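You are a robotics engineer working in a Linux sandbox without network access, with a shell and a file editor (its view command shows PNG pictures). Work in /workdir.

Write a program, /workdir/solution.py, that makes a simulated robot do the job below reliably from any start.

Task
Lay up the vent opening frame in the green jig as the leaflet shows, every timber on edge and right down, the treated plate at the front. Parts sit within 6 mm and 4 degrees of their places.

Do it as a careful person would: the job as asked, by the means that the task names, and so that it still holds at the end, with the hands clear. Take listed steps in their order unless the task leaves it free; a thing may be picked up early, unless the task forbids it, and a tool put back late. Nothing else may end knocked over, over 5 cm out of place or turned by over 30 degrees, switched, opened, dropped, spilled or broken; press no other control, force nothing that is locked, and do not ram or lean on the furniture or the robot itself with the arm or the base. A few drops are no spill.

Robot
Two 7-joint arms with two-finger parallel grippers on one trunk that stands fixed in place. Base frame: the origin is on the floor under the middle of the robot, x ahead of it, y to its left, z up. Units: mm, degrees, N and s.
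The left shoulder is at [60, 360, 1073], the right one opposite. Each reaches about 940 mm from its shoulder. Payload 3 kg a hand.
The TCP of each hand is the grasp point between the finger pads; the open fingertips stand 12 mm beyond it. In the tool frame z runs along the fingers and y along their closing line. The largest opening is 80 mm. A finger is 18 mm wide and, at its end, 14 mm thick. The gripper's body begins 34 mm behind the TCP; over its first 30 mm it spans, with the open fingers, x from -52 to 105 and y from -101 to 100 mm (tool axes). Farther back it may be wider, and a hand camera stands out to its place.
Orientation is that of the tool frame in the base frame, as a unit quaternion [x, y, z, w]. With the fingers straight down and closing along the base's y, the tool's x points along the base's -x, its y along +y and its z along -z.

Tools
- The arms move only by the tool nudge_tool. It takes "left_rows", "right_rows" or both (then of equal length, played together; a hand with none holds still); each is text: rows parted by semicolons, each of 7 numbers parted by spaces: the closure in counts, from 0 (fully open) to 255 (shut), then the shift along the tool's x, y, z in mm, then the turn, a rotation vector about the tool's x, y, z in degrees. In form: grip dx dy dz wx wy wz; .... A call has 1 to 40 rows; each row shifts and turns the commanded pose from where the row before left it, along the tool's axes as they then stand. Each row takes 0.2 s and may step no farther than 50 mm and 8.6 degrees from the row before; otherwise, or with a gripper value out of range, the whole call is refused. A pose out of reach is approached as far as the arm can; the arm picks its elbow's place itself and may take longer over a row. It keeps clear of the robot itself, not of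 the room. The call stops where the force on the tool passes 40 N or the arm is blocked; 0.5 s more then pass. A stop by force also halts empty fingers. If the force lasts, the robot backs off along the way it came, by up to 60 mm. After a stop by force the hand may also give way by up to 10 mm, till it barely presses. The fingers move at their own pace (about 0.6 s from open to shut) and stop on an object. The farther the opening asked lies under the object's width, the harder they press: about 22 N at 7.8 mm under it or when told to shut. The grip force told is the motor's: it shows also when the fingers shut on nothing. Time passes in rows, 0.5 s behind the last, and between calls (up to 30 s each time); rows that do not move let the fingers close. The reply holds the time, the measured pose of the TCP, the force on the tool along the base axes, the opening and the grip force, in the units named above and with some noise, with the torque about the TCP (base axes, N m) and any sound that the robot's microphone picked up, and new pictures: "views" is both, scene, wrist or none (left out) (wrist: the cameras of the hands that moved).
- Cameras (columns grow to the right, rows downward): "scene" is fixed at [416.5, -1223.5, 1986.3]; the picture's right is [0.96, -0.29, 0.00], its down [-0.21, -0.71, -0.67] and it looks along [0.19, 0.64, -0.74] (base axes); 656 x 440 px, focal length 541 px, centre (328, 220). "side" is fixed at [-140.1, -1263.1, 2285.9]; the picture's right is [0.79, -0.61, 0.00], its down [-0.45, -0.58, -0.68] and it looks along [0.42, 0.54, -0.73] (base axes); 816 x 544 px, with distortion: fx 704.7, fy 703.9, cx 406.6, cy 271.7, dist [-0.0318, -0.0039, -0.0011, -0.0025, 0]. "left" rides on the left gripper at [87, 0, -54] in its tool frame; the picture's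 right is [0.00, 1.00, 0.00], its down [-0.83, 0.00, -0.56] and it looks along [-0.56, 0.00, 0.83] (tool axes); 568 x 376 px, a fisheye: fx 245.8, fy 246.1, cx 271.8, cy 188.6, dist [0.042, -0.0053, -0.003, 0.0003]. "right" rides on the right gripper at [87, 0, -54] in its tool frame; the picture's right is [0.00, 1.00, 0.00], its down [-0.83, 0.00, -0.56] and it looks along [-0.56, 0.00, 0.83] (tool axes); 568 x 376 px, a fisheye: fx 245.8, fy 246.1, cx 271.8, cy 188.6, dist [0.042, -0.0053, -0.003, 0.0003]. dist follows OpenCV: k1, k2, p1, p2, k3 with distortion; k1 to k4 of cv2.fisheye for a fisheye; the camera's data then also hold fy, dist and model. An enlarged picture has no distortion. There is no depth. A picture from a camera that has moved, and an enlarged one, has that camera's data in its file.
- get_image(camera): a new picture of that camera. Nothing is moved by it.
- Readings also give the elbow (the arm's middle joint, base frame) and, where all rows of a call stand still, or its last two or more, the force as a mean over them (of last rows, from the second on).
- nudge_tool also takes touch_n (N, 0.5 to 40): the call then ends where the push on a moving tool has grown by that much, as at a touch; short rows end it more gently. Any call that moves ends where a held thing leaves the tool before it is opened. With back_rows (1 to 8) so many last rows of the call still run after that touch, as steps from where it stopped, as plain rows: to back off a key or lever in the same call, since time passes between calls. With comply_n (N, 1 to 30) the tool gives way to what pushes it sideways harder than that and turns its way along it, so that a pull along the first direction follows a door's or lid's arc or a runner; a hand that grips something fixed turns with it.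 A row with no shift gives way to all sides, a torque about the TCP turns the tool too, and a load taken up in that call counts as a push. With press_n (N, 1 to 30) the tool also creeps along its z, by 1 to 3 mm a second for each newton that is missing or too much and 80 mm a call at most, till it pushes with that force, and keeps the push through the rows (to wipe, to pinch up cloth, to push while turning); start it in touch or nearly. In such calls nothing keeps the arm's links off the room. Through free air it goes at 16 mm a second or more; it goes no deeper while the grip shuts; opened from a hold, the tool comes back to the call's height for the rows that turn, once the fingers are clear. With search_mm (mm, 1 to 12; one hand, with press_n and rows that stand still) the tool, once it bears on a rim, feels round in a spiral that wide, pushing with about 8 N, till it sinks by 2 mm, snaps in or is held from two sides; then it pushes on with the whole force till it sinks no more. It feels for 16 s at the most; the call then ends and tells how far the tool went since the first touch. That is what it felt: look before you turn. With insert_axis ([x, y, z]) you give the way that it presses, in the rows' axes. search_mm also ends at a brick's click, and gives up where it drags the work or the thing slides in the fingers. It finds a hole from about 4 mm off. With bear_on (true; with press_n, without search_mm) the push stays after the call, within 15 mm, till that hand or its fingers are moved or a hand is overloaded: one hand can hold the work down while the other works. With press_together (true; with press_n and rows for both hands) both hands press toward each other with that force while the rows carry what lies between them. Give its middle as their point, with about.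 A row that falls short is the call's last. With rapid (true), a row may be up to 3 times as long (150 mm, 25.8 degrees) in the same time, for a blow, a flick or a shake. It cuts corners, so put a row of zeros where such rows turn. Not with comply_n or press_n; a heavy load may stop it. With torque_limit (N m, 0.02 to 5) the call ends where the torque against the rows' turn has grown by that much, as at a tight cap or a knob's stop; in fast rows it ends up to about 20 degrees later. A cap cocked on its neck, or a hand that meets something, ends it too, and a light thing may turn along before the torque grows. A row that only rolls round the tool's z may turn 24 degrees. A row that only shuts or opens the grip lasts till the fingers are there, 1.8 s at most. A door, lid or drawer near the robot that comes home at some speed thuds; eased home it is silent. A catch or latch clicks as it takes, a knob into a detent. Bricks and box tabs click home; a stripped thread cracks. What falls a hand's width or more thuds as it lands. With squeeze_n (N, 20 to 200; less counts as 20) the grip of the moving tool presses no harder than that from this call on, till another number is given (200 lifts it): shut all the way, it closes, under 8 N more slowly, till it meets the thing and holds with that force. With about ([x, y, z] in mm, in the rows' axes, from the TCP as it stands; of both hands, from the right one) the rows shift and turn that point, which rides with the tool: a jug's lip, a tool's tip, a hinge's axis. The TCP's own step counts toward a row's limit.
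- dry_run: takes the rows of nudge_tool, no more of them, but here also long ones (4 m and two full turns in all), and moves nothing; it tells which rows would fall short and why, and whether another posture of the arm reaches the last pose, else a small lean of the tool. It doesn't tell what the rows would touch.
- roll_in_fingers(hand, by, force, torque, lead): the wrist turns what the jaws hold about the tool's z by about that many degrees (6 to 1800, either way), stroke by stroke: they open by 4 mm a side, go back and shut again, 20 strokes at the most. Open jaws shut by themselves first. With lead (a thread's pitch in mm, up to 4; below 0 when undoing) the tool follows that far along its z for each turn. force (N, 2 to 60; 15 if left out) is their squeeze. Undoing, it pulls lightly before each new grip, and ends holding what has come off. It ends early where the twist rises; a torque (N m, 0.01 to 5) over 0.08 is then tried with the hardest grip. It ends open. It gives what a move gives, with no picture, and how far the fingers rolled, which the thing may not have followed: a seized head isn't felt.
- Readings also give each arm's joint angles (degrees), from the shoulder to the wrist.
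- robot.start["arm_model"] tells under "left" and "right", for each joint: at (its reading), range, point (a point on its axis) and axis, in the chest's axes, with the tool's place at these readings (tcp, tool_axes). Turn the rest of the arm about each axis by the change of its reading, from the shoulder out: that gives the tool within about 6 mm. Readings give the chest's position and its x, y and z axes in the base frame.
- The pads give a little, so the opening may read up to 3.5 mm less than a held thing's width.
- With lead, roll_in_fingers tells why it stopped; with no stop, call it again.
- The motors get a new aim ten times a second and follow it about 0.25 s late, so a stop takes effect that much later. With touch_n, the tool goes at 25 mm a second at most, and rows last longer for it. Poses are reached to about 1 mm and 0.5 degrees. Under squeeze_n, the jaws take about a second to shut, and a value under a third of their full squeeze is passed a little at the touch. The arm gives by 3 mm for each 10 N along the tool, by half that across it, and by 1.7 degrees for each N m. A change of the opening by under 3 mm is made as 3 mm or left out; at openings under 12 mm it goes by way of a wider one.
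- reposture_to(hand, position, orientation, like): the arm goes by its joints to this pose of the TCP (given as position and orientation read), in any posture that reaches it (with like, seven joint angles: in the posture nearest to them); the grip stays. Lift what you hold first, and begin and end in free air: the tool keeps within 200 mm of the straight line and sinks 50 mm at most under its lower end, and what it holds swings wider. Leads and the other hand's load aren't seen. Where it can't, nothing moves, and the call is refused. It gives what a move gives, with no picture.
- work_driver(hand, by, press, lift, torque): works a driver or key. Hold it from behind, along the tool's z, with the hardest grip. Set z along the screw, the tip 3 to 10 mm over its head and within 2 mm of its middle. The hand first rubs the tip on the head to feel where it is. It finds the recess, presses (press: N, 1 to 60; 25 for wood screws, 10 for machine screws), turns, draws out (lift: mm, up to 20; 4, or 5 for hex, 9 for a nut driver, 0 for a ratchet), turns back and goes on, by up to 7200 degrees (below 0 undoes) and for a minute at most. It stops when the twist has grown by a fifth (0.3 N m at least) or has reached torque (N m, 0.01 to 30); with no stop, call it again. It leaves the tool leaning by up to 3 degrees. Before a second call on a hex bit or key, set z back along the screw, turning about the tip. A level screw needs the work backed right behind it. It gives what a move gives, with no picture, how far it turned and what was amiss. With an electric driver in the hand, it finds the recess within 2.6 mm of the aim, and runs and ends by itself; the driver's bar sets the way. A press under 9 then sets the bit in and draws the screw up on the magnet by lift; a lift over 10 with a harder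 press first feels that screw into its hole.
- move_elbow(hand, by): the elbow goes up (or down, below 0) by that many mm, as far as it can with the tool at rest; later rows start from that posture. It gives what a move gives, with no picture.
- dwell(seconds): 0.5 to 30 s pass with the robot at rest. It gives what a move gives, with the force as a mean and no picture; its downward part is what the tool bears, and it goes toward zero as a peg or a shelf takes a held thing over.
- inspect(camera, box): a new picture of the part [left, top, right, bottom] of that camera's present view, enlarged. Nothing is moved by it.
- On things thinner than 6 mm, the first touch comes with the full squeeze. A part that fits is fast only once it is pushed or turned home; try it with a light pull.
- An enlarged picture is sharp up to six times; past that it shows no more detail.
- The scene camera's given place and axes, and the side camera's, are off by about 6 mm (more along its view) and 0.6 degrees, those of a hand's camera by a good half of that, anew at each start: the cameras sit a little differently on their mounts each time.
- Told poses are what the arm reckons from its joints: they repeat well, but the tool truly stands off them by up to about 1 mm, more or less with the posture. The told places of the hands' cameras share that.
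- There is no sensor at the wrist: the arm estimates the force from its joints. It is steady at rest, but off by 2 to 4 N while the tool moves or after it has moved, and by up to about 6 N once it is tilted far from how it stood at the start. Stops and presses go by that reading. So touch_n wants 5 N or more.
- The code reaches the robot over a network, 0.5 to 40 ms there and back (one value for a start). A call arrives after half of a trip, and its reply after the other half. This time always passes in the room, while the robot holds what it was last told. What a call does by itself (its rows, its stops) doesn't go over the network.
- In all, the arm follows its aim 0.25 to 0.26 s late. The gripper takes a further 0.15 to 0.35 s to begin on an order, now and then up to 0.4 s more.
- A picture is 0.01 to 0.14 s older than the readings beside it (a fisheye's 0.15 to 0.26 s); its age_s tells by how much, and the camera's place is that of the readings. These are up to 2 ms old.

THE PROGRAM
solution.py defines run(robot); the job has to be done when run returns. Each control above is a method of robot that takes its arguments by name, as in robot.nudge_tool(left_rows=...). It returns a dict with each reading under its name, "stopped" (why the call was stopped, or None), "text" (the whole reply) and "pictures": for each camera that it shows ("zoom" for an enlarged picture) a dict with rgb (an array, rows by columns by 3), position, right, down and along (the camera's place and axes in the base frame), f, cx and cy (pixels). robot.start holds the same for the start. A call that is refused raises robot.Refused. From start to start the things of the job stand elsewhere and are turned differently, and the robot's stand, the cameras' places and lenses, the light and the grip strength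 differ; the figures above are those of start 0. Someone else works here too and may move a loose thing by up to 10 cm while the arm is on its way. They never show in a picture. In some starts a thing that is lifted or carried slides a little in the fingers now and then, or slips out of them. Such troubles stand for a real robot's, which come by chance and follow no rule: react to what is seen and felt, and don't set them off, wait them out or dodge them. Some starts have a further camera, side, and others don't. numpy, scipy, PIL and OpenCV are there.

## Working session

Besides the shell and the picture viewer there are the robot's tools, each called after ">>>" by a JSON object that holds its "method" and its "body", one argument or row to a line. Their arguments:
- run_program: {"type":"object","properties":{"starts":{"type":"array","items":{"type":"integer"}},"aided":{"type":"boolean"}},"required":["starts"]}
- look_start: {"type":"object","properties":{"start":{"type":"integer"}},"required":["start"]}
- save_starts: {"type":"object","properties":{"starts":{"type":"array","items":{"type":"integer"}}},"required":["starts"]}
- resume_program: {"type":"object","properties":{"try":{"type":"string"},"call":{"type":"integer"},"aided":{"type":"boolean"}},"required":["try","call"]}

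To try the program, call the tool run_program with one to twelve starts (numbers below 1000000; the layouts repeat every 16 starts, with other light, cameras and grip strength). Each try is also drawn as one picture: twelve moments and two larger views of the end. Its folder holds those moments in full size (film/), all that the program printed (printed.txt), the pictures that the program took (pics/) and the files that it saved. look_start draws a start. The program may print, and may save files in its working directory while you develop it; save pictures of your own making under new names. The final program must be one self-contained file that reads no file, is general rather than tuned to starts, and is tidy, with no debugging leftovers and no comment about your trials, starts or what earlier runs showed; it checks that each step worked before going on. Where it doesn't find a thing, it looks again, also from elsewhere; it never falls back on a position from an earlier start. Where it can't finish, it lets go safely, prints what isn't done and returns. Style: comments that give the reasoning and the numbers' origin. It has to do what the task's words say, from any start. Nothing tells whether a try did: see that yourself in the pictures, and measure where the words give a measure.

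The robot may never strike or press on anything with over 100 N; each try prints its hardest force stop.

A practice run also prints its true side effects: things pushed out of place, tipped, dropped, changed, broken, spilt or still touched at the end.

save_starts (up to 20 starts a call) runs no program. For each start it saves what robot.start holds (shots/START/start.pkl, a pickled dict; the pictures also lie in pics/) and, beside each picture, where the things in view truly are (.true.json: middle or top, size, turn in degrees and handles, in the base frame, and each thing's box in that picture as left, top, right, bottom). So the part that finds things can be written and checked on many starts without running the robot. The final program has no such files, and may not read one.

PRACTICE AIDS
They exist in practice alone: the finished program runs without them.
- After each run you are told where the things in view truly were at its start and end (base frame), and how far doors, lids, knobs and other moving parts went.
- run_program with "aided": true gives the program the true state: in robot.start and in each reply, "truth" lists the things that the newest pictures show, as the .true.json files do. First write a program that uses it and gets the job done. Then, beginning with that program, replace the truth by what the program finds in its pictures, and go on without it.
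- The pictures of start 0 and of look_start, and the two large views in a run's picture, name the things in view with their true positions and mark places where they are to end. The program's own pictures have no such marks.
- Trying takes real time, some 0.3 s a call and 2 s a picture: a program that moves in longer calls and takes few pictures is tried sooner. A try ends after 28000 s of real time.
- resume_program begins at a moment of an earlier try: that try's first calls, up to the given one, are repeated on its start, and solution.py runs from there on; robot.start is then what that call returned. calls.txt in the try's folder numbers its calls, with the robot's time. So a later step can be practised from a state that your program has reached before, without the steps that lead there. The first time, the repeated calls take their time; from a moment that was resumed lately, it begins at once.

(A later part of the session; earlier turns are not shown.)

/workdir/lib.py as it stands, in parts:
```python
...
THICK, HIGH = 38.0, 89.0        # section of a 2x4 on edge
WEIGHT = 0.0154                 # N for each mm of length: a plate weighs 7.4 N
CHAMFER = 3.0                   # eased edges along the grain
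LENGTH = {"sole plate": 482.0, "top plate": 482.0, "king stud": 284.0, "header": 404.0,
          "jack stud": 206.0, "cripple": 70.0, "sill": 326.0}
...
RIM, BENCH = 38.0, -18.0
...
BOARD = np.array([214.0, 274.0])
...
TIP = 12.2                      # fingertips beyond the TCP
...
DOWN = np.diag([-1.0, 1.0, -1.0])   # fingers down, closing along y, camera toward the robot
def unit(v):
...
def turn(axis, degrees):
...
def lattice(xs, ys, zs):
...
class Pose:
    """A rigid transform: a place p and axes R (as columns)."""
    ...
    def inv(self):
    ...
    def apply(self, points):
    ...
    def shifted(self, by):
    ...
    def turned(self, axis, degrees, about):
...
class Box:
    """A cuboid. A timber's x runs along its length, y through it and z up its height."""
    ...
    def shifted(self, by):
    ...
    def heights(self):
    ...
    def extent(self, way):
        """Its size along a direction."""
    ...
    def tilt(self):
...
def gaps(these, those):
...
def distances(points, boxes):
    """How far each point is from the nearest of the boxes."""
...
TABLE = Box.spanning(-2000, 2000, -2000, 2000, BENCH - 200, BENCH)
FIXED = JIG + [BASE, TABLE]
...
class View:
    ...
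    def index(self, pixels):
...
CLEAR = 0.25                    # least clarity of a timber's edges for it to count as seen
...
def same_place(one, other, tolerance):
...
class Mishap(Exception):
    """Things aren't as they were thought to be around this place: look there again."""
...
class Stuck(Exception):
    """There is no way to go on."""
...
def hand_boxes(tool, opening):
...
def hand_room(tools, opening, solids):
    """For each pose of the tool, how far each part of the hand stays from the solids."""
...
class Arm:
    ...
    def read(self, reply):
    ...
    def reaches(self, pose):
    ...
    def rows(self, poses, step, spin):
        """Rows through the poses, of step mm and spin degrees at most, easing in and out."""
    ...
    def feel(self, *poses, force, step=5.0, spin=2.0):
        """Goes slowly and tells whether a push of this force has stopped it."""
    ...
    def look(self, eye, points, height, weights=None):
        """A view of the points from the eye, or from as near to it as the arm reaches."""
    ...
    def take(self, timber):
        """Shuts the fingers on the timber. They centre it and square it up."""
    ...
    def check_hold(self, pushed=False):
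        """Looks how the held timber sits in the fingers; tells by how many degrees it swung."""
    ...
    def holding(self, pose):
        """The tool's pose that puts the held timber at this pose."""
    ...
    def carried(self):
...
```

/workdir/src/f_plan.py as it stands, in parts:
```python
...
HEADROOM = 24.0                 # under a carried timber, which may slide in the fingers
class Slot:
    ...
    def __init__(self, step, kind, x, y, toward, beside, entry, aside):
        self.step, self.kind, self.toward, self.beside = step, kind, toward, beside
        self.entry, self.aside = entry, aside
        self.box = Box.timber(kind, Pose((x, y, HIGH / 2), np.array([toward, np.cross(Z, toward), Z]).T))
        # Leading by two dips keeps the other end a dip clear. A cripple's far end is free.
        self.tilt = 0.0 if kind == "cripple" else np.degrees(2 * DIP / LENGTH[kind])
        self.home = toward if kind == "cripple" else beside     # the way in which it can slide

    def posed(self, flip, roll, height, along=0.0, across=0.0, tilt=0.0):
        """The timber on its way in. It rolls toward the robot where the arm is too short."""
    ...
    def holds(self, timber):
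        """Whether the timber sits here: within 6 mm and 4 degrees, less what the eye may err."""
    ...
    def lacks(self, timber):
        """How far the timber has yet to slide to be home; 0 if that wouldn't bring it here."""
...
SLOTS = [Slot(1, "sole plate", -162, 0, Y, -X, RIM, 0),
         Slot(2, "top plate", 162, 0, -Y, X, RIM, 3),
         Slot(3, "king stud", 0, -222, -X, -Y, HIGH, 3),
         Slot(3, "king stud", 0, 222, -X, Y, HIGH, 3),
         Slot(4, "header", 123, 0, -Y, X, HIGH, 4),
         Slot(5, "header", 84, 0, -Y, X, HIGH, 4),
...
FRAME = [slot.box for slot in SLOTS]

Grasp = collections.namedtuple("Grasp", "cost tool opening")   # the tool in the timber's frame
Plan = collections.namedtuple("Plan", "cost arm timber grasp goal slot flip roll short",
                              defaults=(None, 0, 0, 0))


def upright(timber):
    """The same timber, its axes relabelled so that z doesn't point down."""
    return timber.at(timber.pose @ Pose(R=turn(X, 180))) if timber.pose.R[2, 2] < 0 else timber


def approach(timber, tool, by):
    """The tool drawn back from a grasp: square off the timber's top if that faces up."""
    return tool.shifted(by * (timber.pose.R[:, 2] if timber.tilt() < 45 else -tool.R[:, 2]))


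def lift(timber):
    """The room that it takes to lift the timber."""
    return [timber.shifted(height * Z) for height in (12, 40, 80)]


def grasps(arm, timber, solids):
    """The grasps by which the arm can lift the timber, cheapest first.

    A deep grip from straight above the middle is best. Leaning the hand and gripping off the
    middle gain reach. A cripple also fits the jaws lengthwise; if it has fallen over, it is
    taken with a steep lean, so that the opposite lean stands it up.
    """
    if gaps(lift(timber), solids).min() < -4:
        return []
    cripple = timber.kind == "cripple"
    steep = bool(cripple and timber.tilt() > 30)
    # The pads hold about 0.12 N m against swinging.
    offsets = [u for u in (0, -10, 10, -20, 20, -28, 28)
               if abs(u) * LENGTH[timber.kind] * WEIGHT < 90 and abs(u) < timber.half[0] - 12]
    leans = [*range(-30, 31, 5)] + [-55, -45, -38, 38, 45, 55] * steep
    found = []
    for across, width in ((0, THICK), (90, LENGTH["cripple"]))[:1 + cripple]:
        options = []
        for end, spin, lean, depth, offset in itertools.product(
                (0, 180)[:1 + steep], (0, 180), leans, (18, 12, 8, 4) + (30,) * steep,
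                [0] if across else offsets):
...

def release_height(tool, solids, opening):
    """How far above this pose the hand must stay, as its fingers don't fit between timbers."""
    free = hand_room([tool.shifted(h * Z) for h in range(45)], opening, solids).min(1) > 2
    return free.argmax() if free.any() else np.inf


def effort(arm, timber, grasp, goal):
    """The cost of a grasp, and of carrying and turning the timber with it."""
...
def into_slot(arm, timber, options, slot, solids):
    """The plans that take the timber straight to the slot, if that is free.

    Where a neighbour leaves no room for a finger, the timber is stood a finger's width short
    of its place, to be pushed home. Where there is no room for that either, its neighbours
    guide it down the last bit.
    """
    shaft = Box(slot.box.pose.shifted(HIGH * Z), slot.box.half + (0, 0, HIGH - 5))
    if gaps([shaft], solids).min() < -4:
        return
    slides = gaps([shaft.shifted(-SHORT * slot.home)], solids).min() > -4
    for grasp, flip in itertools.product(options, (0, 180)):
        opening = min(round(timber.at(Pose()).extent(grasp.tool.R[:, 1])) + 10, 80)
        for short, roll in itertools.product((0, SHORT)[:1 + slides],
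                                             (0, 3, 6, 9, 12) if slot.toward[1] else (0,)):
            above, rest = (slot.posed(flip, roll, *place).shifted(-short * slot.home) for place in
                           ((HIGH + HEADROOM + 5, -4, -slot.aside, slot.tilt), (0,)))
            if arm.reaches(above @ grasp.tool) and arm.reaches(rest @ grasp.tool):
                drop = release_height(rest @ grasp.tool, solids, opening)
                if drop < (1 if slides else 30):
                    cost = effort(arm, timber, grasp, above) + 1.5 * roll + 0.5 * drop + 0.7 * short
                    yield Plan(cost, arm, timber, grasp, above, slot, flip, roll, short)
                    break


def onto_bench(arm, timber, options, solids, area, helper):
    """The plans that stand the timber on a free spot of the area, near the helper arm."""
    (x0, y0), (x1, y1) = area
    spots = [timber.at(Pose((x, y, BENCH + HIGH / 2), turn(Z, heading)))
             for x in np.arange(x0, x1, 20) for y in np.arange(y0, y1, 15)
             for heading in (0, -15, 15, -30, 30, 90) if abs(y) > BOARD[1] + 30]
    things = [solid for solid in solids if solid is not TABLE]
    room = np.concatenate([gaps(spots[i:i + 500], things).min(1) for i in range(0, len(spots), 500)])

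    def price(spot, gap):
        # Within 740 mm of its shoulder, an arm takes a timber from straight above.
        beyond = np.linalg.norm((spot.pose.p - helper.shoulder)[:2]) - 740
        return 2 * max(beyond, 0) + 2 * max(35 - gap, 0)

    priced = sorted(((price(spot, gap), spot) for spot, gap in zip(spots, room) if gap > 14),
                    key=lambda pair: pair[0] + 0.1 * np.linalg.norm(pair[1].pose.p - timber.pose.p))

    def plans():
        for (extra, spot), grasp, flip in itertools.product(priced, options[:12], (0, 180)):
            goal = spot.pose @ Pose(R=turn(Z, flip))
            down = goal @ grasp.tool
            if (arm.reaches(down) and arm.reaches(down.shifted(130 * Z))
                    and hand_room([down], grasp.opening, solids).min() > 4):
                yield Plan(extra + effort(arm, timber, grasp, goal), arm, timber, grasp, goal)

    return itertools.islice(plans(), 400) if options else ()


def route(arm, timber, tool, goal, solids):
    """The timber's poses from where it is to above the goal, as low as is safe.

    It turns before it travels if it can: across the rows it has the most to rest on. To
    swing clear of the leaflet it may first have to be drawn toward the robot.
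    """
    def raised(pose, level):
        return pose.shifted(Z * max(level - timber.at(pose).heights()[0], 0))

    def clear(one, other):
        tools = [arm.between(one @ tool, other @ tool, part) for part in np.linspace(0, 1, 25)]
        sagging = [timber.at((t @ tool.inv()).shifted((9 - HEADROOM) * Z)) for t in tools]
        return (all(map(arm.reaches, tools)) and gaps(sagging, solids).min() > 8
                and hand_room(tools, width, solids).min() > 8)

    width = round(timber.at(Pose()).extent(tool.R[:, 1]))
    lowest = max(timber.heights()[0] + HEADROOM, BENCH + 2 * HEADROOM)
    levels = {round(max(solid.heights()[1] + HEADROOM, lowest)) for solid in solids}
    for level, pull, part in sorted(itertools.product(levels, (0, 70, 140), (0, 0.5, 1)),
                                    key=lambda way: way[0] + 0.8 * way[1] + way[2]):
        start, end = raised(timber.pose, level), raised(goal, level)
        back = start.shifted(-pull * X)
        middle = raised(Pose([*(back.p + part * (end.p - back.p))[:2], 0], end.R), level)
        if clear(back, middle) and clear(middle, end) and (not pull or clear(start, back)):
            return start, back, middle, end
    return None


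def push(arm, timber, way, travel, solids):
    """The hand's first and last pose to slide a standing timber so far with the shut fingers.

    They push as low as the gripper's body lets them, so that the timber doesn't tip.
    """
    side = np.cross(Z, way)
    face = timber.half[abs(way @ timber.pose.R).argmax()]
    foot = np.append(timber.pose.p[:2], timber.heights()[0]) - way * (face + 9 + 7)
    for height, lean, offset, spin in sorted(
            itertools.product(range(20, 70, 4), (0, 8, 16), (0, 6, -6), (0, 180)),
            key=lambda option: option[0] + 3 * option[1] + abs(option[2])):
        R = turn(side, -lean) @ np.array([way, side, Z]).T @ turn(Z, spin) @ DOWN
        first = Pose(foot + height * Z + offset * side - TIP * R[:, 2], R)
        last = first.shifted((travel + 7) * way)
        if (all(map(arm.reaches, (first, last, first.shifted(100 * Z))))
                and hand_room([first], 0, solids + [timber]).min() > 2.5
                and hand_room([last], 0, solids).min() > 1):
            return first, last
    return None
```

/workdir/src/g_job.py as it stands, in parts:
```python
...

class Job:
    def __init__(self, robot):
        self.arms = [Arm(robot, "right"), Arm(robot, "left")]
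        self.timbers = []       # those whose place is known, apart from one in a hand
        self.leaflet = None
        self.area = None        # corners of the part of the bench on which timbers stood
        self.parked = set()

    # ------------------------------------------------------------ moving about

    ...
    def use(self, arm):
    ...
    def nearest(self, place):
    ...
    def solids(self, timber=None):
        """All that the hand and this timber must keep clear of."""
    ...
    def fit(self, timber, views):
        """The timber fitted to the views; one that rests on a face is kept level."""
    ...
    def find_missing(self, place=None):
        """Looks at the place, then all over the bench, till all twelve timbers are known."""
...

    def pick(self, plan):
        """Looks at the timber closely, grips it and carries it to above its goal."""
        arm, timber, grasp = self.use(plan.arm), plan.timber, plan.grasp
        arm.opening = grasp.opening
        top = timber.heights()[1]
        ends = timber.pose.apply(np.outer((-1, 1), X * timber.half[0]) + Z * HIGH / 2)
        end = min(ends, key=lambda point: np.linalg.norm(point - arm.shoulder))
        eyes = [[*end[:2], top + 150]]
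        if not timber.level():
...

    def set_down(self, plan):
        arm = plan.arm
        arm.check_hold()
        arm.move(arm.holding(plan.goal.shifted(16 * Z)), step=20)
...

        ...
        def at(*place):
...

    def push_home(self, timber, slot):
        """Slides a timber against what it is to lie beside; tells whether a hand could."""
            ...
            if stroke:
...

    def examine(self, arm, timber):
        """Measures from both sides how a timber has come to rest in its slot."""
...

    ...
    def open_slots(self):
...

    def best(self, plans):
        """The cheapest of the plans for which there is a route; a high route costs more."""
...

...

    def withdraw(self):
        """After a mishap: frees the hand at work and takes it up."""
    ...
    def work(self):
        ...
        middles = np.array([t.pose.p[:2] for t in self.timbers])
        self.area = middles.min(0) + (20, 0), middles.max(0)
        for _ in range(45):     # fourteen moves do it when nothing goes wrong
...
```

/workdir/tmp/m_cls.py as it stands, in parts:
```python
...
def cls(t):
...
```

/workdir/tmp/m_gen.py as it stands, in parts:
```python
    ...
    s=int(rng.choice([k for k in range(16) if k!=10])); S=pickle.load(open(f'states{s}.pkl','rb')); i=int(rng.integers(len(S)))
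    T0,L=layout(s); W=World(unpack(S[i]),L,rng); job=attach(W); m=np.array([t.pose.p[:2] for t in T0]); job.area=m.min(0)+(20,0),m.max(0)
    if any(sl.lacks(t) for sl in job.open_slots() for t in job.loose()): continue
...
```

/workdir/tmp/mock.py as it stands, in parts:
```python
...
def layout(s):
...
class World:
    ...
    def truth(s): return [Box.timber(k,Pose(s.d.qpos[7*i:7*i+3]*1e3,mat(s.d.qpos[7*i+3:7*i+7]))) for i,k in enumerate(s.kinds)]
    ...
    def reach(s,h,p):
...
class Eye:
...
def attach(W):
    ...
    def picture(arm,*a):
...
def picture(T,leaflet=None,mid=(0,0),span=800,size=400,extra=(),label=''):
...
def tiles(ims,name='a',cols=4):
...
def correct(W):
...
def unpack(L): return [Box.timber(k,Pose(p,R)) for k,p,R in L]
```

```bash
cd /workdir
python - <<'E'
p='src/f_plan.py'; s=open(p).read()
a=s.index('Grasp = collections'); b=s.index('def release_height')
s=s[:a]+'''Grasp = collections.namedtuple("Grasp", "cost tool opening")   # the tool in the timber's frame


class Carry(collections.namedtuple("Carry", "cost arm timber grasp goal slot flip roll short",
                                   defaults=(None, 0, 0, 0))):
    """A timber is lifted, and taken to above its slot or to a free spot."""

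    def contact(self):
        return self.timber.pose @ self.grasp.tool

    def room(self):
        last = self.slot.posed(self.flip, self.roll, 0) if self.slot else self.goal
        return (lift(self.timber) + hand_boxes(self.contact(), self.grasp.opening)
                + hand_boxes(last @ self.grasp.tool, self.grasp.opening))


def upright(timber):
    """The pose of the same timber, its axes relabelled so that z doesn't point down."""
    return timber.pose @ Pose(R=turn(X, 180 * (timber.pose.R[2, 2] < 0)))


def face_up(timber):
    """In the timber's frame, axes whose z stands on the face to grip it from, and its size in them.

    That is its top edge, but a cripple fits the jaws however it lies.
    """
    axis = abs(timber.pose.R[2]).argmax() if timber.kind == "cripple" else 2
    axes = np.roll(np.eye(3), axis - 2, 0) @ turn(X, 180 * (timber.pose.R[2, axis] < 0))
    return Pose(R=axes), abs(axes.T) @ timber.half


def lift(timber):
    """The room that it takes to lift the timber."""
    return [timber.shifted(height * Z) for height in (12, 40, 80)]


def grasps(arm, timber, solids):
    """The grasps by which the arm can lift the timber, cheapest first.

    A deep grip from straight above the middle is best. Leaning the hand and gripping off the
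    middle gain reach.
    """
    face, half = face_up(timber)
    up = (timber.pose @ face).R[:, 2]
    if up[2] < 0.55 or gaps(lift(timber), solids).min() < -4:
        return []
    found = []
    for across in np.flatnonzero(half[:2] < 38):
        width, length = 2 * half[across], 2 * half[1 - across]
        # The pads hold about 0.12 N m against swinging.
        offsets = [u for u in (0, -10, 10, -20, 20, -28, 28)
                   if abs(u) * LENGTH[timber.kind] * WEIGHT < 90 and abs(u) < length / 2 - 12]
        options = []
        for spin, lean, depth, offset in itertools.product(
                (0, 180), range(-30, 31, 5), (18, 12, 8, 4), offsets):
            tool = (face @ Pose(R=turn(Z, 90 * (1 - across) + spin))
                    @ Pose((offset, 0, half[2] - depth), DOWN @ turn(Y, lean)))
            pose = timber.pose @ tool
            if pose.R[2, 2] < -0.6 and arm.reaches(pose) and arm.reaches(pose.shifted(70 * Z)):
                cost = 0.4 * abs(lean) + abs(18 - depth) + 4 * max(12 - depth, 0) + 0.6 * abs(offset)
                options.append((cost + 0.1 * (width - THICK), tool, pose, pose.shifted(35 * up)))
        for play in (14, 9, 6):
            if not options:
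                break
            opening = min(width + play, 80)
            costs, tools, poses, before = zip(*options)
            room = np.minimum(hand_room(poses, opening, solids), hand_room(before, opening, solids))
            # The fingers' backs may ease a neighbour aside by a little, but their tips must fit.
            free = (room > (0.5, 0.5, -3, -3, 3, 3, 3, 3, 3)).all(1)
            free &= hand_room(poses, opening, [timber])[:, 4:].min(1) > 3
            found += [Grasp(costs[i] + 0.5 * (14 - play) + 3 * max(4 - room[i, 2:4].min(), 0),
                            tools[i], opening) for i in np.flatnonzero(free)]
            options = list(itertools.compress(options, ~free))
    return sorted(found, key=lambda grasp: grasp.cost)


'''+s[b:]
s=s.replace('yield Plan(cost, arm, timber, grasp, above','yield Carry(cost, arm, timber, grasp, above')
a=s.index('def onto_bench'); b=s.index('def route')
s=s[:a]+'''def free_spots(timber, solids, area, helper):
    """Where the timber could be put down, each with a price; the nearer the helper arm the less.

    They lie on the bench beside the jig. If that is full, the vent block serves as a shelf.
    """
    face, half = face_up(timber)
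    (x0, y0), (x1, y1) = area
    headings = (0, -15, 15, -30, 30, 90)
    places = [((x, y, BENCH), heading) for x in np.arange(x0, x1, 20) for y in np.arange(y0, y1, 15)
              for heading in headings if abs(y) > BOARD[1] + 30] + [((16, 0, RIM), 90)]
    spots = [timber.at(Pose(foot + half[2] * Z, turn(Z, heading)) @ face.inv()) for foot, heading in places]
    things = [solid for solid in solids if solid is not TABLE]
    room = np.concatenate([gaps(spots[i:i + 500], things).min(1) for i in range(0, len(spots), 500)])
    room[-1] = gaps(spots[-1:], [solid for solid in solids if solid not in FIXED]).min()
    # Within 740 mm of its shoulder, an arm takes a timber from straight above.
    middles = np.array([spot.pose.p for spot in spots])
    prices = 2 * np.maximum(np.linalg.norm((middles - helper.shoulder)[:, :2], axis=1) - 740, 0)
    prices += 2 * np.maximum(35 - room, 0)
    prices[-1] += 150
    order = np.argsort(prices + 0.1 * np.linalg.norm(middles - timber.pose.p, axis=1))
    return [(prices[i], spots[i]) for i in order if room[i] > 14]


def onto_spots(arm, timber, options, spots, solids):
    """The plans that put the timber down on one of the spots."""
    for (price, spot), grasp, flip in itertools.product(spots, options[:12], (0, 180)):
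        goal = spot.pose.turned(Z, flip, spot.pose.p)
        down = goal @ grasp.tool
        if (arm.reaches(down) and arm.reaches(down.shifted(130 * Z))
                and hand_room([down], grasp.opening, solids).min() > 4):
            yield Carry(price + effort(arm, timber, grasp, goal), arm, timber, grasp, goal)


'''+s[b:]
a=s.index('def push(')
s=s[:a].rstrip()+'\n'
open(p,'w').write(s)
E
cat > src/f_strokes.py <<'E'


# ---------------------------------------------------------------- strokes of the shut fingers

class Stroke(collections.namedtuple("Stroke", "cost arm timber path sweep press", defaults=(None,))):
    """The fingers go down to the path's first pose, feel for the timber at its second, and go on.

    The sweep shows the timber on its way. With press, they keep pushing down with so many N.
    """

    def contact(self):
        return self.path[1]

    def room(self):
        return self.sweep + [box for pose in self.path for box in hand_boxes(pose, 0)]


def first_free(arm, timber, options, solids):
    """Of (cost, path), those for which the arm has reach and room, cheapest first."""
    for cost, path in sorted(options, key=lambda option: option[0]):
        ends = [pose.shifted(height * Z) for pose in (path[0], path[-1]) for height in (30, 70)]
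        if (all(map(arm.reaches, path + ends)) and hand_room(path + ends, 0, solids).min() > 2
                and hand_room(path[:1], 0, [timber]).min() > 2):
            yield cost, path


def tip_at(frame, points, lean, slant, spin, edge):
    """The tool's poses that bring the front (edge 1) or back (-1) of its tips to the points.

    The hand leans toward the frame's x by lean, and toward its y by slant.
    """
    R = turn(Y, lean) @ turn(X, -slant) @ DOWN
    tip = R @ (-9 * edge, -14 * np.sign(-slant), TIP)
    return [frame @ Pose(point - tip, R @ turn(Z, spin)) for point in points]


class Section:
    """A fallen timber, seen along the edge over which it is to be tipped up.

    In the frame of that edge, x points outward, away from the timber, and z up. The timber
    has a roll of 0 when it lies flat, and of 90 when it stands.
    """

    def __init__(self, timber, side):
        R = timber.pose.R
        axis = int(timber.kind == "cripple" and abs(R[2, 1]) < abs(R[2, 0]))
        along, through, inward = R[:, axis], R[:, 1 - axis] * np.sign(R[2, 1 - axis]), side * R[:, 2]
        self.timber, self.reach, self.depth = timber, timber.half[axis], 2 * timber.half[1 - axis]
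        out, up = unit(np.cross(along, Z)), unit(Z - along * along[2])
        out *= -np.sign(out @ inward)
        self.frame = Pose(timber.pose.p - (HIGH * inward + self.depth * through) / 2,
                          np.array([out, np.cross(up, out), up]).T)
        self.roll = np.degrees(np.arcsin(inward @ up))

    def rolled(self, roll, wall=np.inf):
        """The flat timber's frame at this roll. Against a wall, its edge slides inward."""
        return Pose(X * min(wall - self.depth * np.sin(np.radians(roll)), 0), turn(Y, roll))

    def sweep(self, wall=np.inf):
        flat = (self.frame @ self.rolled(self.roll)).inv() @ self.timber.pose
        return [self.timber.at((self.frame @ self.rolled(roll, wall) @ flat).shifted(3 * Z))
                for roll in np.linspace(self.roll, 90, 5)[1:]]

    def borne(self, x, z, solids):
        """Whether this line along the timber meets something on both sides of the middle."""
        ys = np.linspace(-1, 1, 41) * (self.reach - 3)
        met = ys[distances(self.frame.apply(lattice([x], ys, [z])), solids) < 3.5]
        return len(met) > 0 and met.min() < -self.reach / 5 and met.max() > self.reach / 5

    def places(self):
        """Where along the timber the fingers may work, and how they may slant, with the cost."""
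        return [(0.15 * abs(y) + 0.6 * abs(slant), y * Y, slant)
                for y in np.linspace(-0.6, 0.6, 7) * (self.reach - 25) for slant in (0, -12, 12, -24, 24)]

    def rakes(self):
        """The tips press on the upper face by its outer edge, and draw that down and outward.

        They follow the edge's arc, a little inside it so as to bear on it, till the timber
        falls onto its edge at a roll of 67 degrees. Pressing with three times its weight
        takes 1.2 mm a newton. It comes up between the gripper's body and the camera.
        """
        press = 1.2 * WEIGHT * LENGTH[self.timber.kind]
        touch = self.rolled(self.roll).apply((-10, 0, self.depth))
        arc = [turn(Y, angle) @ Z * (self.depth - inside) for angle, inside in
               ((9, 2.6 + 0.7 * press), (33, 6.4 + 0.3 * press), (64, 7.4))]
        points = np.array([touch + 14 * Z, touch, touch - press * Z,
                           *(point for point in arc if point[0] > touch[0] + 2),
                           (self.depth + 5, 0, arc[-1][2] + 3)])
        return [(cost, tip_at(self.frame, points + aside, 8, slant, 0, -1))
                for cost, aside, slant in self.places()]

    def levers(self, wall):
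        """The tips take the inner side up along its arc.

        They get under its corner if that is high enough. Otherwise they lift it by friction,
        bearing on the side by 3 mm, or by 5 where it lies flat.
        """
        steps = [(part, self.rolled(self.roll + part * (85 - self.roll), wall)) for part in np.linspace(0, 1, 8)]
        bear = 3 if self.roll > 20 else 5
        side = [pose.apply((bear * (1 - 0.4 * part) - HIGH, 0, self.depth - 14 + min(12 * part, 4)))
                for part, pose in steps]
        under = [pose.apply((1 - HIGH, 0, 1)) + (3.5, 0, 3 * part - 10) for part, pose in steps]
        options = []
        for extra, arc, lead in ((12, side, bear), (0, under, 1.5))[:1 + (self.roll > 25)]:
            points = np.array([arc[0] - (lead + 7) * X, arc[0] - lead * X, *arc, arc[-1] + (-3, 0, 15)])
            options += [(extra + cost + 0.4 * abs(lean - 10),
                         tip_at(self.frame, points + aside, -lean, slant, spin, 1))
                        for cost, aside, slant in self.places()
                        for lean in (4, 10, 20, 30) for spin in (0, 180)]
        return options


def tippings(arm, timber, solids):
    """The strokes that stand a fallen timber up.

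    A rake needs free room on the outer side, and something there to land on. A lever needs a
    wall on that side, unless the timber is already a third of the way up.
    """
    for section in (Section(timber, side) for side in (-1, 1)):
        if not -8 < section.roll < 84:
            continue
        corner = section.rolled(section.roll).apply((0, 0, section.depth - CHAMFER))
        gap = next((gap for gap in range(0, 60, 2)
                    if gaps([timber.shifted(section.frame.R @ (gap + 2, 0, 4))], solids).min() < 0), np.inf)
        wall = corner[0] + gap
        backed = gap < 5 and section.borne(wall + 2, max(corner[2] - 5, 12), solids)
        ways = []
        if section.roll < 50:
            unsure = sum(not section.borne(x, 0, solids) for x in (-3, 8, section.depth - 8))
            ways.append((20 * unsure, section.rakes(), section.sweep()))
        if backed or section.roll > 28:
            ways.append((25 * (section.roll < 20) + 10 * (not backed), section.levers(wall), section.sweep(wall)))
        for extra, options, sweep in ways:
            if gaps(sweep, solids).min() > -3:
                for cost, path in itertools.islice(first_free(arm, timber, options, solids), 3):
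                    yield Stroke(extra + cost, arm, timber, path, sweep)


def pushes(arm, timber, way, travel, solids):
    """The strokes that push a standing timber so far from behind, as low as the hand can."""
    face = timber.half[abs(way @ timber.pose.R).argmax()]
    frame = Pose(np.append(timber.pose.p[:2], timber.heights()[0]) - way * face,
                 np.array([way, np.cross(Z, way), Z]).T)
    options = [(height + 3 * lean + abs(aside),
                tip_at(frame, lattice((-7, 0, travel), [aside], [height]), -lean, 0, spin, 1))
               for height in range(20, 70, 4) for lean in (0, 8, 16) for aside in (0, 6, -6) for spin in (0, 180)]
    for cost, path in itertools.islice(first_free(arm, timber, options, solids), 1):
        yield Stroke(cost / 2, arm, timber, path, [timber.shifted(travel * way)])


def drags(arm, timber, way, travel, solids):
    """The strokes that drag a timber so far by pressing on its upper face.

    The tips hold on wood with a friction of 1.0, and wood on the bench with 0.43.
    """
    axis = abs(timber.pose.R[2]).argmax()
    up = timber.pose.R[:, axis] * np.sign(timber.pose.R[2, axis])
    lengthwise = abs(way @ timber.pose.R[:, 0]) > 0.7
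    options = []
    for part, heading, lean in itertools.product((0, -0.5, 0.5, -0.85, 0.85)[:1 + 4 * lengthwise],
                                                 (0, 90, 180, 270), (0, -15, 15, -30, 30)):
        top = timber.pose.apply(X * part * (timber.half[0] - 20)) + up * timber.half[axis]
        frame = Pose(top, turn(Z, timber.pose.heading() + heading))
        points = np.array([14 * Z, 0 * Z, travel * way]) @ frame.R
        options.append((20 * abs(part) + 0.5 * abs(lean), tip_at(frame, points, lean, 0, 0, np.sign(lean))))
    for cost, path in itertools.islice(first_free(arm, timber, options, solids), 1):
        yield Stroke(cost, arm, timber, path, [timber.shifted(travel * way)],
                     4 + 1.5 * WEIGHT * LENGTH[timber.kind])


def shifts(timber, solids):
    """The ways, along and across the timber, and the distances by which it is free to slide."""
    for heading in (0, 90, 180, 270):
        way = turn(Z, timber.pose.heading() + heading) @ X
        travels = np.arange(4, 170, 4)
        blocked = gaps([timber.shifted(travel * way + 4 * Z) for travel in travels], solids).min(1) < -1
        most = travels[blocked.argmax()] - 2 if blocked.any() else 160
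        for travel in {min(travel, most) for travel in (20, 45, 80, 160)}:
            if travel > 4:
                yield way, travel
E
python - <<'E'
p='/workdir/src/g_job.py'; s=open(p).read()
a=s.index('    def pick(self, plan):'); b=s.index('    def set_down')
s=s[:a]+'''    def confirm(self, timber, views):
        """Takes the timber's pose from the views, if they show it about where it was."""
        fitted, clarity = self.fit(timber, views)
        if clarity < CLEAR or not same_place(timber, fitted, 8):
            self.timbers.remove(timber)
            raise Mishap("a timber isn't where it was", timber.pose.p)
        timber.pose = fitted.pose

    def close_views(self, arm, timber):
        """Views from above the timber's near end, and from both its sides if it doesn't stand."""
        top = timber.heights()[1]
        ends = timber.pose.apply(np.outer((-1, 1), X * timber.half[0])) + Z * timber.extent(Z) / 2
        end = min(ends, key=lambda point: np.linalg.norm(point - arm.shoulder))
        eyes = [np.array([*end[:2], top + 150])]
        if timber.tilt() > 0.5:
            across = unit(np.cross(Z, timber.pose.R[:, 0]))
            eyes += [timber.pose.p + 230 * Z + side * 70 * across for side in (-1, 1)]
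        return [arm.look(eye, [end, timber.pose.p], self.height()) for eye in eyes]

    def pick(self, plan):
        """Looks at the timber closely, grips it and carries it to above its goal."""
        arm, timber = self.use(plan.arm), plan.timber
        arm.opening = plan.grasp.opening
        views = self.close_views(arm, timber)
        timber.pose = self.fit(timber, views)[0].pose
        up = (timber.pose @ face_up(timber)[0]).R[:, 2]
        arm.travel(plan.contact().shifted(70 * up), self.height())
        self.confirm(timber, views + [arm.picture()])
        arm.move(plan.contact().shifted(40 * up))
        self.timbers.remove(timber)
        if arm.feel(plan.contact(), force=12):
            raise Mishap("the fingers met something", timber.pose.p)
        arm.take(timber)
        way = route(arm, arm.carried(), arm.held.pose.inv(), plan.goal, self.solids())
        if way is None:
            raise Mishap("there is no way to carry a timber", timber.pose.p)
        arm.move(arm.holding(way[0]), step=20)
        arm.check_hold()
        arm.move(*map(arm.holding, way), step=22, spin=6)

'''+s[b:]
a=s.index('    def push_home'); b=s.index('    def examine')
s=s[:a]+'''    def reach_in(self, stroke, start):
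        """Takes the shut fingers down to where a stroke starts."""
        arm = self.use(stroke.arm)
        arm.opening = 0.0
        clear = max(stroke.timber.heights()[1], HIGH) + TIP + 15
        arm.travel(start.shifted(Z * max(clear - start.p[2], 10)), self.height())
        if arm.feel(start, force=12):
            raise Mishap("the fingers met something", stroke.timber.pose.p)
        return arm

    def push_home(self, stroke, slot):
        """Slides a timber against what it is to lie beside."""
        arm = self.reach_in(stroke, stroke.path[0])
        arm.feel(stroke.path[-1], force=16, step=3)
        arm.move(arm.pose.shifted(-6 * slot.home), arm.pose.shifted(90 * Z - 6 * slot.home), step=15)
        arm.opening, stroke.timber.pose = 80.0, slot.box.pose
        self.examine(arm, stroke.timber)

    def stroke(self, stroke):
        """Tips or slides a timber, and looks what has come of it."""
        arm, timber, planned = self.use(stroke.arm), stroke.timber, stroke.timber.pose
        arm.opening = 80.0
        self.confirm(timber, self.close_views(arm, timber))
        start, touch, *rest = (timber.pose @ planned.inv() @ pose for pose in stroke.path)
        self.reach_in(stroke, start)
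        way = unit(touch.p - start.p)
        if arm.feel(touch.shifted(3 * way), force=5, step=2):
            rest = [pose.shifted(way * ((arm.pose.p - touch.p) @ way)) for pose in rest]
        if stroke.press:
            arm.play([np.zeros(6)] * 3 + arm.rows(rest, 4, 2), press_n=stroke.press)
        else:
            arm.play(arm.rows(rest, 3, 2))
        arm.play(arm.rows([arm.pose.shifted(100 * Z)], 12, 2))
        self.find_missing(stroke.sweep[-1].pose.p)

'''+s[b:]
a=s.index('    def best(self'); b=s.index('    def withdraw')
s=s[:a]+'''    def worn(self, move):
        """An extra cost for a move like one that has been made before, so that others get a turn."""
        tool = move.contact()
        return sum(30 * np.exp(-np.linalg.norm(tool.p - made.p) / 25 - np.linalg.norm(tool.R - made.R))
                   for made in self.made)

    def best_carry(self, plans, solids, useful=lambda plan: True):
        """The cheapest useful plan for which there is a route; a high route costs more."""
        best = None
        plans = [plan._replace(cost=plan.cost + self.worn(plan)) for plan in plans]
        for plan in sorted(plans, key=lambda plan: plan.cost)[:40]:
            if best and plan.cost >= best.cost - 5:
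                break
            way = route(plan.arm, plan.timber, plan.grasp.tool, plan.goal, solids)
            if way and useful(plan):
                cost = plan.cost + 0.5 * max(way[0].p[2] - 1.5 * HIGH - HEADROOM, 0)
                best = plan._replace(cost=cost) if not best or cost < best.cost else best
        return best

    def best_stroke(self, strokes):
        """The cheapest of the strokes that keep the timber on the known part of the bench."""
        def outside(timber):
            low, high = self.area + ((-20, -40), (20, 40))
            return np.linalg.norm(timber.pose.p[:2] - np.clip(timber.pose.p[:2], low, high))

        return cheapest(stroke._replace(cost=stroke.cost + self.worn(stroke)) for stroke in strokes
                        if outside(stroke.sweep[-1]) <= outside(stroke.timber))

    def slot_plans(self, timber, slots, solids):
        if timber.tilt() < 55:
            for arm in self.arms:
                options = grasps(arm, timber, solids)
                for slot in slots:
                    yield from into_slot(arm, timber, options, slot, solids)

    def tipping(self, timber, solids):
        return self.best_stroke(s for arm in self.arms for s in tippings(arm, timber, solids))

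    def put_aside(self, timber, solids, keep, helper, useful=lambda spot: True):
        """A plan to put the timber down on a useful spot outside the room that is to be kept."""
        options = [(arm, grasps(arm, timber, solids)) for arm in self.arms]
        if not any(found for _, found in options):
            return None
        spots = free_spots(timber, solids + keep, self.area, helper)
        plans = [plan for arm, found in options for plan in
                 itertools.islice(onto_spots(arm, timber, found, spots, solids), 400)]
        return self.best_carry(plans, solids, lambda plan: useful(timber.at(plan.goal)))

    def direct(self, timber, slots, solids, keep):
        """A move that takes the timber to one of the slots or, with none, out of the way."""
        if slots:
            return self.best_carry(self.slot_plans(timber, slots, solids), solids)
        return self.put_aside(timber, solids, keep, self.nearest(timber.pose.p))

    def indirect(self, timber, slots, solids, keep):
        """A move that brings a direct one nearer: to stand the timber up, hand it over or slide it."""
        def grippable(spot):
            return any(grasps(arm, spot, solids) for arm in self.arms)

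        fallen = timber.tilt() > 55 or (timber.tilt() > 6 and not grippable(timber))
        if fallen and (move := self.tipping(timber, solids)):
            return move
        if grippable(timber):
            helper = self.nearest((slots[0].box if slots else timber).pose.p)
            return slots and self.put_aside(timber, solids, keep, helper, lambda spot: (
                self.tipping(spot, solids) if fallen else any(self.slot_plans(spot, slots, solids))))
        for way, travel in sorted(shifts(timber, solids), key=lambda shift: shift[1]):
            # A standing timber would topple if it were dragged sideways by its top.
            slide = pushes if not fallen and timber.extent(way) < HIGH * 1.5 else drags
            move = self.best_stroke(s for arm in self.arms for s in slide(arm, timber, way, travel, solids))
            if move and self.worn(move) < 50:
                after = move.sweep[-1]
                if grippable(after) or (fallen and self.tipping(after, solids)):
                    return move
        return None

    def solve(self, timbers, slots, keep=(), busy=()):
        """The next move for one of the timbers, or else for as few as can be of those in its way."""
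        targets = timbers + [slot.box for slot in slots]
        near = [t for t in self.loose() if t not in busy and gaps([t], targets).min() < 110]
        near.sort(key=lambda t: gaps([t], targets).min())
        for gone in (list(some) for size in range(4) for some in itertools.combinations(near, size)):
            for method in (self.direct, self.indirect):
                move = cheapest(method(t, slots, [s for s in self.solids(t) if s not in gone], list(keep))
                                for t in timbers if t not in gone)
                if move and gone:
                    move = self.solve(gone, [], [*keep, *move.room()], [*busy, move.timber])
                if move:
                    return move
        return None

    def next_move(self):
        """What to do toward filling a slot of the leaflet's next step, and the slot for a push."""
        waiting = self.open_slots()
        slots = [slot for slot in waiting if slot.step == waiting[0].step]
        for slot, timber in itertools.product(SLOTS, self.timbers):
            short = slot.lacks(timber)
            # It is pushed 3 mm past its place, to take up the play of the joints behind it.
            if short and (slot in waiting and timber in self.loose() or slot.holds(timber)
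                          and gaps([timber], [s.shaft for s in slots]).min() < -2.5):
                stroke = self.best_stroke(s for arm in self.arms for s in pushes(
                    arm, timber, slot.home, short + 3, self.solids(timber)))
                if stroke and self.worn(stroke) < 50:
                    return stroke, slot
        # What has fallen into the jig is seen to first, before it is built in.
        shafts = [slot.shaft for slot in waiting]
        for timber in sorted(self.loose(), key=lambda t: -t.heights()[1]):
            if gaps([timber], shafts).min() < -2.5 or (timber.tilt() > 6 and gaps([timber], FRAME).min() < 0):
                wanted = timber.kind == slots[0].kind
                move = wanted and self.solve([timber], slots, shafts) or self.solve([timber], [], shafts)
                if move:
                    return move, None
        # A cripple far back takes a leaning hand, for which the finished frame leaves no room.
        for timber in self.loose():
            if timber.kind == "cripple" and not any(grasps(arm, timber, FIXED + FRAME) for arm in self.arms):
                move = timber.tilt() < 6 and self.direct(timber, [], self.solids(timber), FRAME)
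                if move:
                    return move, None
        move = self.solve([t for t in self.loose() if t.kind == slots[0].kind], slots, shafts)
        if not move:
            raise Stuck(f"no {slots[0].kind} can be got to its place")
        return move, None

    def advance(self):
        for timber in self.timbers:
            timber.pose = upright(timber)
        move, slot = self.next_move()
        self.made.append(move.contact())
        if slot:
            self.push_home(move, slot)
        elif isinstance(move, Stroke):
            self.stroke(move)
        else:
            self.pick(move)
            (self.insert if move.slot else self.set_down)(move)

'''+s[b:]
s=s.replace("        self.parked = set()\n","        self.parked = set()\n        self.made = []          # where the tool has met a timber in each move so far\n")
s=s.replace("self.area = middles.min(0) + (20, 0), middles.max(0)","self.area = np.array([middles.min(0) + (20, 0), middles.max(0)])")
s=s.replace("class Job:","def cheapest(moves):\n    return min(filter(None, moves), key=lambda move: move.cost, default=None)\n\n\nclass Job:")
open(p,'w').write(s)
p='/workdir/src/f_plan.py'; s=open(p).read()
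s=s.replace("""    shaft = Box(slot.box.pose.shifted(HIGH * Z), slot.box.half + (0, 0, HIGH - 5))
    if gaps([shaft], solids).min() < -4:
        return
    slides = gaps([shaft.shifted(""","""    if gaps([slot.shaft], solids).min() < -4:
        return
    slides = gaps([slot.shaft.shifted(""")
s=s.replace("        # Leading by two dips","        self.shaft = Box(self.box.pose.shifted(HIGH * Z), self.box.half + (0, 0, HIGH - 5))\n        # Leading by two dips")
open(p,'w').write(s)
E
./build.sh
cat > tmp/m_rec.py <<'E'
# recovery from saved slip states in the mock
from mock import *
from m_cls import cls
import traceback
def describe(m,slot=None):
    if isinstance(m,Carry): return f"{m.arm.name[0]}{m.timber.kind[:2]}{'' if m.slot else '>%.0f,%.0f'%tuple(m.goal.p[:2])}"
    k='home' if slot else 'drag' if m.press else 'push' if len(m.path)==3 else 'lever' if len(m.path)>9 else 'rake'
    return f"{m.arm.name[0]}{m.timber.kind[:2]}:{k}{m.cost:.0f}"
def recover(x,seed=0,film=None,limit=14,plan_only=False):
    T0,L=layout(x['s']); W=World(unpack(x['T']),L,np.random.default_rng(seed)); job=attach(W)
    m=np.array([t.pose.p[:2] for t in T0]); job.area=np.array([m.min(0)+(20,0),m.max(0)]); out=[]
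    if plan_only: return W,job
    nm=job.next_move
    def next_move():
        mv=nm(); out.append(describe(*mv))
        if film is not None: film.append(picture(W.truth(),L,mv[0].timber.pose.p[:2]*(0.5,1),span=650,size=300,label=f"{x.get('k','')} {out[-1]}",extra=hand_boxes(mv[0].contact(),0 if isinstance(mv[0],Stroke) else 50)[:2]))
        return mv
    job.next_move=next_move
    had=sum(any(t.kind==sl.kind and sl.holds(t) for t in unpack(x['before'])) for sl in SLOTS); ok=False
    for i in range(limit):
        T=W.truth()
        if min(t.pose.p[2] for t in T)<-100: out.append('FLOOR'); break
        loose=[t for t in T if not any(sl.holds(t) for sl in SLOTS)]
        if sum(correct(W))>had and all(t.tilt()<2 and t.pose.p[2]<30 for t in loose) or not job.open_slots(): ok=sum(correct(W))>had; break
        if sum(correct(W))>had+1 and all(t.tilt()<2 and t.pose.p[2]<30 for t in loose): ok=True; break
        try: job.advance()
        except Mishap as e:
            out.append('!'+str(e).split()[-1]); job.withdraw()
            try: job.find_missing(e.place)
            except Stuck as e: out.append('LOST'); break
        except Stuck as e: out.append('STUCK '+str(e)); break
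        except Exception: out.append(traceback.format_exc()[-400:]); break
    if film is not None: film.append(picture(W.truth(),L,unpack(x['T'])[x['who']].pose.p[:2]*(0.5,1),span=650,size=300,label='end'))
    return ok,out,W
def load(names=('slips0','slips1','slips2','slips3')):
    import os
    S=[x for n in names if os.path.exists(n+'.pkl') for x in pickle.load(open(n+'.pkl','rb'))]
    for k,x in enumerate(S): x['k']=k
    return S
if __name__=='__main__':
    S=load(); film=[] if sys.argv[1]=='film' else None
    for k in map(int,sys.argv[2:]):
        x=S[k]; t0=time.time(); ok,out,W=recover(x,k,film,limit=22); t=unpack(x['T'])[x['who']]
        print(k,'ok' if ok else 'FAIL',f'{time.time()-t0:.0f}s',t.kind[:3],cls(t),'|',' '.join(out),W.events or '','LEAF' if W.leaf else '',flush=True)
    if film: tiles(film[:20],cols=5)
E
cd tmp; sed -i 's/job.area=m.min(0)+(20,0),m.max(0)/job.area=np.array([m.min(0)+(20,0),m.max(0)])/' m_base.py m_gen.py; export OMP_NUM_THREADS=1; (timeout 560 python m_rec.py - 14 16 17 43 54 66 92 98 104 106 140 143 > o1 2>&1 & timeout 560 python m_rec.py - 146 175 181 192 197 198 207 221 225 238 242 257 274 > o2 2>&1; wait); cat o1 o2
```

```text
14 FAIL 1s kin flat pitched jig low | STUCK no king stud can be got to its place  
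16 ok 14s sol flat pitched jig high | lso:rake60 lso:rake60 lso:rake72 lso:rake73 lso:rake91 lso:rake94 lso:rake100 lso:rake112 lso:rake118 lso:rake117 lso:rake131 lso:rake52 rso  
17 ok 49s kin flat pitched bench low | lki rki:drag0 rki:drag21 rki:drag44 rhe>-185,339 rki:rake2 rki rhe rhe:home24 !should rhe:home36 lhe>-185,354 rhe lja lja>-185,354 rja rcr rcr:home27 rcr>-125,-381 rcr:rake15 rcr:rake10 ['force stop'] 
43 ok 4s hea lean level jig low | rhe:rake0 rhe  
54 ok 4s jac flat level bench low | lja lja:rake0  
66 FAIL 3s top lean level jig low | STUCK no top plate can be got to its place  
92 ok 5s top flat level jig high | rto:drag0 rto:rake79 rto:rake2 rto  
98 FAIL 142s sol flat pitched jig high | lso:rake66 !was lso:rake68 !was lso:rake76 lki>-206,334 lki>-206,334 lki>-206,334 lki>-206,334 lki>-206,334 lki>-206,334 lki>-206,334 lki>-206,334 lki>-206,334 lki>-206,334 lki>-206,334 lki>-206,334 lki>-206,334 lki>-206,334 lki>-206,334 lki>-206,334 lki>-206,334 lki>-206,334 !was lhe>134,514  
104 ok 9s hea flat pitched jig low | rhe:rake13 rhe rhe:home24 !should rhe:home36  
106 ok 5s sil flat pitched jig low | rsi:rake0 rsi  
140 ok 7s hea flat pitched jig low | rhe:rake0 rhe rhe:home24  
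143 FAIL 38s hea flat pitched jig low | lhe>-178,354 rhe rhe:home24 rhe:rake60 rhe:rake72 rhe:rake75 rhe:rake90 rhe:rake93 rhe:rake101 rcr>-178,-396 rcr>-178,-396 rcr>-178,-396 rcr>-178,-396 rcr>-178,-396 rcr>-178,-396 rcr>-178,-396 rcr>-178,-396 rcr>-178,-396 rcr>-178,-396 rcr>-178,-396 rcr>-178,-396 rcr>-178,-396  
146 FAIL 7s top flat level jig low | rto:drag8 STUCK no top plate can be got to its place  
175 ok 4s jac flat level bench low | lja lja:rake0  
181 ok 4s jac flat level bench low | lja lja:rake0  
192 FAIL 63s kin flat pitched bench low | rki:drag0 rki:rake68 rhe>-68,-501 rcr:drag8 !was rhe>-168,-501 rcr>-168,354 rki:drag6 rki:drag6 rki:rake19 rki rhe rhe:home24 lhe>-168,444 rhe lja lja>-168,444 rja rcr rcr:home27 lcr rcr:home27 lcr:rake7  
197 ok 7s jac flat level jig high | lja:rake0 lja  
198 ok 2s kin lean level jig low | rki:lever10  
207 ok 11s top lean level bench low | rto:drag0 rki>-206,394 rto:drag2 rto:drag13 rto:rake14 rto  
221 FAIL 4s top flat pitched jig low | STUCK no top plate can be got to its place  
225 ok 7s sol flat level jig high | lso:rake60 lso:rake71 lso:drag4 rso:rake20 rso  
238 ok 2s kin lean level jig low | rki:lever10  
242 FAIL 10s top lean pitched jig low | rto:rake0 STUCK no top plate can be got to its place  
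257 ok 4s top flat level jig high | rto:rake73 rto:rake27 rto  
274 ok 3s top flat level jig high | rto:rake60 rto  
```

```bash
cd /workdir/tmp; cat > m_dbg.py <<'E'
from m_rec import *
S=load()
def why(k):
    x=S[k]; W,job=recover(x,k,plan_only=True); t=job.timbers[x['who']]; solids=job.solids(t)
    print(k,t.kind,t.pose.p,round(t.pose.heading()),round(t.tilt()),'pitch',round(np.degrees(np.arcsin(t.pose.R[2,0]))))
    for side in(-1,1):
        s=Section(t,side)
        if not -8<s.roll<84: continue
        gap=next((g for g in range(0,60,2) if gaps([t.shifted(s.frame.R@(g+2,0,4))],solids).min()<0),np.inf)
        wall=s.rolled(s.roll).apply((0,0,s.depth-3))[0]+gap
        print('  out',np.round(s.frame.R[:,0],1).tolist(),'roll',round(s.roll),'gap',gap,'borne',[s.borne(u,0,solids) for u in(-3,8,30)],'sweep',gaps(s.sweep(),solids).min().round(),gaps(s.sweep(wall),solids).min().round(),end=' ')
        for name,o in(('rake',s.rakes()),('lever',s.levers(wall))):
            for a in job.arms:
                r=[p for c,p in o if all(map(a.reaches,p+[p[0].shifted(70*Z),p[-1].shifted(70*Z)]))]
                print(name,a.name[0],len(r),np.round(max([hand_room(p,0,solids).min() for p in r],default=-99)),end='; ')
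        print()
    return picture(W.truth(),W.leaflet,t.pose.p[:2],span=560,size=370,label=str(k))
if __name__=='__main__': tiles([why(int(k)) for k in sys.argv[1:]])
E
OMP_NUM_THREADS=1 python m_dbg.py 14 16 66 98 143 146 221 242
```

```text
14 king stud [   6. -176.   69.] 1 82 pitch 19
  out [0.0, -1.0, 0.0] roll 9 gap 16 borne [np.True_, np.True_, np.False_] sweep -15.0 -6.0 rake r 35 36.0; rake l 0 -99; lever r 212 47.0; lever l 1 -86.0; 
16 sole plate [-63. 182.  74.] -37 85 pitch -4
  out [-0.6, -0.8, 0.0] roll 5 gap inf borne [np.False_, np.False_, np.False_] sweep 1.0 1.0 rake r 0 -99; rake l 29 35.0; lever r 30 43.0; lever l 204 43.0; 
  out [0.6, 0.8, -0.0] roll -5 gap 32 borne [np.False_, np.False_, np.False_] sweep -1.0 -0.0 rake r 0 -99; rake l 25 31.0; lever r 128 44.0; lever l 212 44.0; 
66 top plate [115.  -0.  38.] 92 71 pitch 1
  out [-1.0, -0.0, 0.0] roll 19 gap 0 borne [np.False_, np.True_, np.True_] sweep -27.0 -1.0 rake r 34 -20.0; rake l 5 -20.0; lever r 0 -99; lever l 0 -99; 
98 sole plate [ 35. 430.  85.] -52 85 pitch -7
  out [0.8, 0.6, -0.0] roll -5 gap 46 borne [np.False_, np.False_, np.False_] sweep -0.0 -0.0 rake r 0 -99; rake l 15 32.0; lever r 0 -99; lever l 212 30.0; 
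  out [-0.8, -0.6, 0.0] roll 5 gap 0 borne [np.True_, np.True_, np.True_] sweep -16.0 -2.0 rake r 0 -99; rake l 32 30.0; lever r 0 -99; lever l 116 38.0; 
143 header [ -69. -461.   62.] 62 84 pitch -11
  out [-0.9, 0.5, -0.0] roll 6 gap 0 borne [np.False_, np.False_, np.False_] sweep -26.0 -1.0 rake r 35 38.0; rake l 0 -99; lever r 198 43.0; lever l 0 -99; 
  out [0.9, -0.5, 0.0] roll -6 gap 32 borne [np.False_, np.False_, np.False_] sweep -2.0 -1.0 rake r 32 37.0; rake l 0 -99; lever r 277 47.0; lever l 0 -99; 
146 top plate [118.  -0.  19.] 90 90 pitch 0
  out [-1.0, -0.0, 0.0] roll 0 gap 8 borne [np.True_, np.True_, np.True_] sweep -30.0 0.0 rake r 34 -27.0; rake l 4 -27.0; lever r 0 -99; lever l 0 -99; 
  out [1.0, 0.0, -0.0] roll 0 gap 18 borne [np.True_, np.True_, np.True_] sweep -19.0 1.0 rake r 0 -99; rake l 0 -99; lever r 158 -15.0; lever l 4 -23.0; 
221 top plate [116.   2.  38.] 91 90 pitch 5
  out [-1.0, -0.0, 0.0] roll 0 gap 4 borne [np.True_, np.True_, np.True_] sweep -29.0 0.0 rake r 34 2.0; rake l 3 2.0; lever r 0 -99; lever l 0 -99; 
  out [1.0, 0.0, -0.0] roll 0 gap 16 borne [np.True_, np.True_, np.True_] sweep -22.0 1.0 rake r 0 -99; rake l 0 -99; lever r 168 9.0; lever l 4 6.0; 
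242 top plate [174. -27.  56.] 99 63 pitch -5
  out [-1.0, -0.2, 0.0] roll 27 gap 32 borne [np.True_, np.True_, np.True_] sweep 0.0 0.0 rake r 32 29.0; rake l 1 -11.0; lever r 0 -99; lever l 0 -99; 
```

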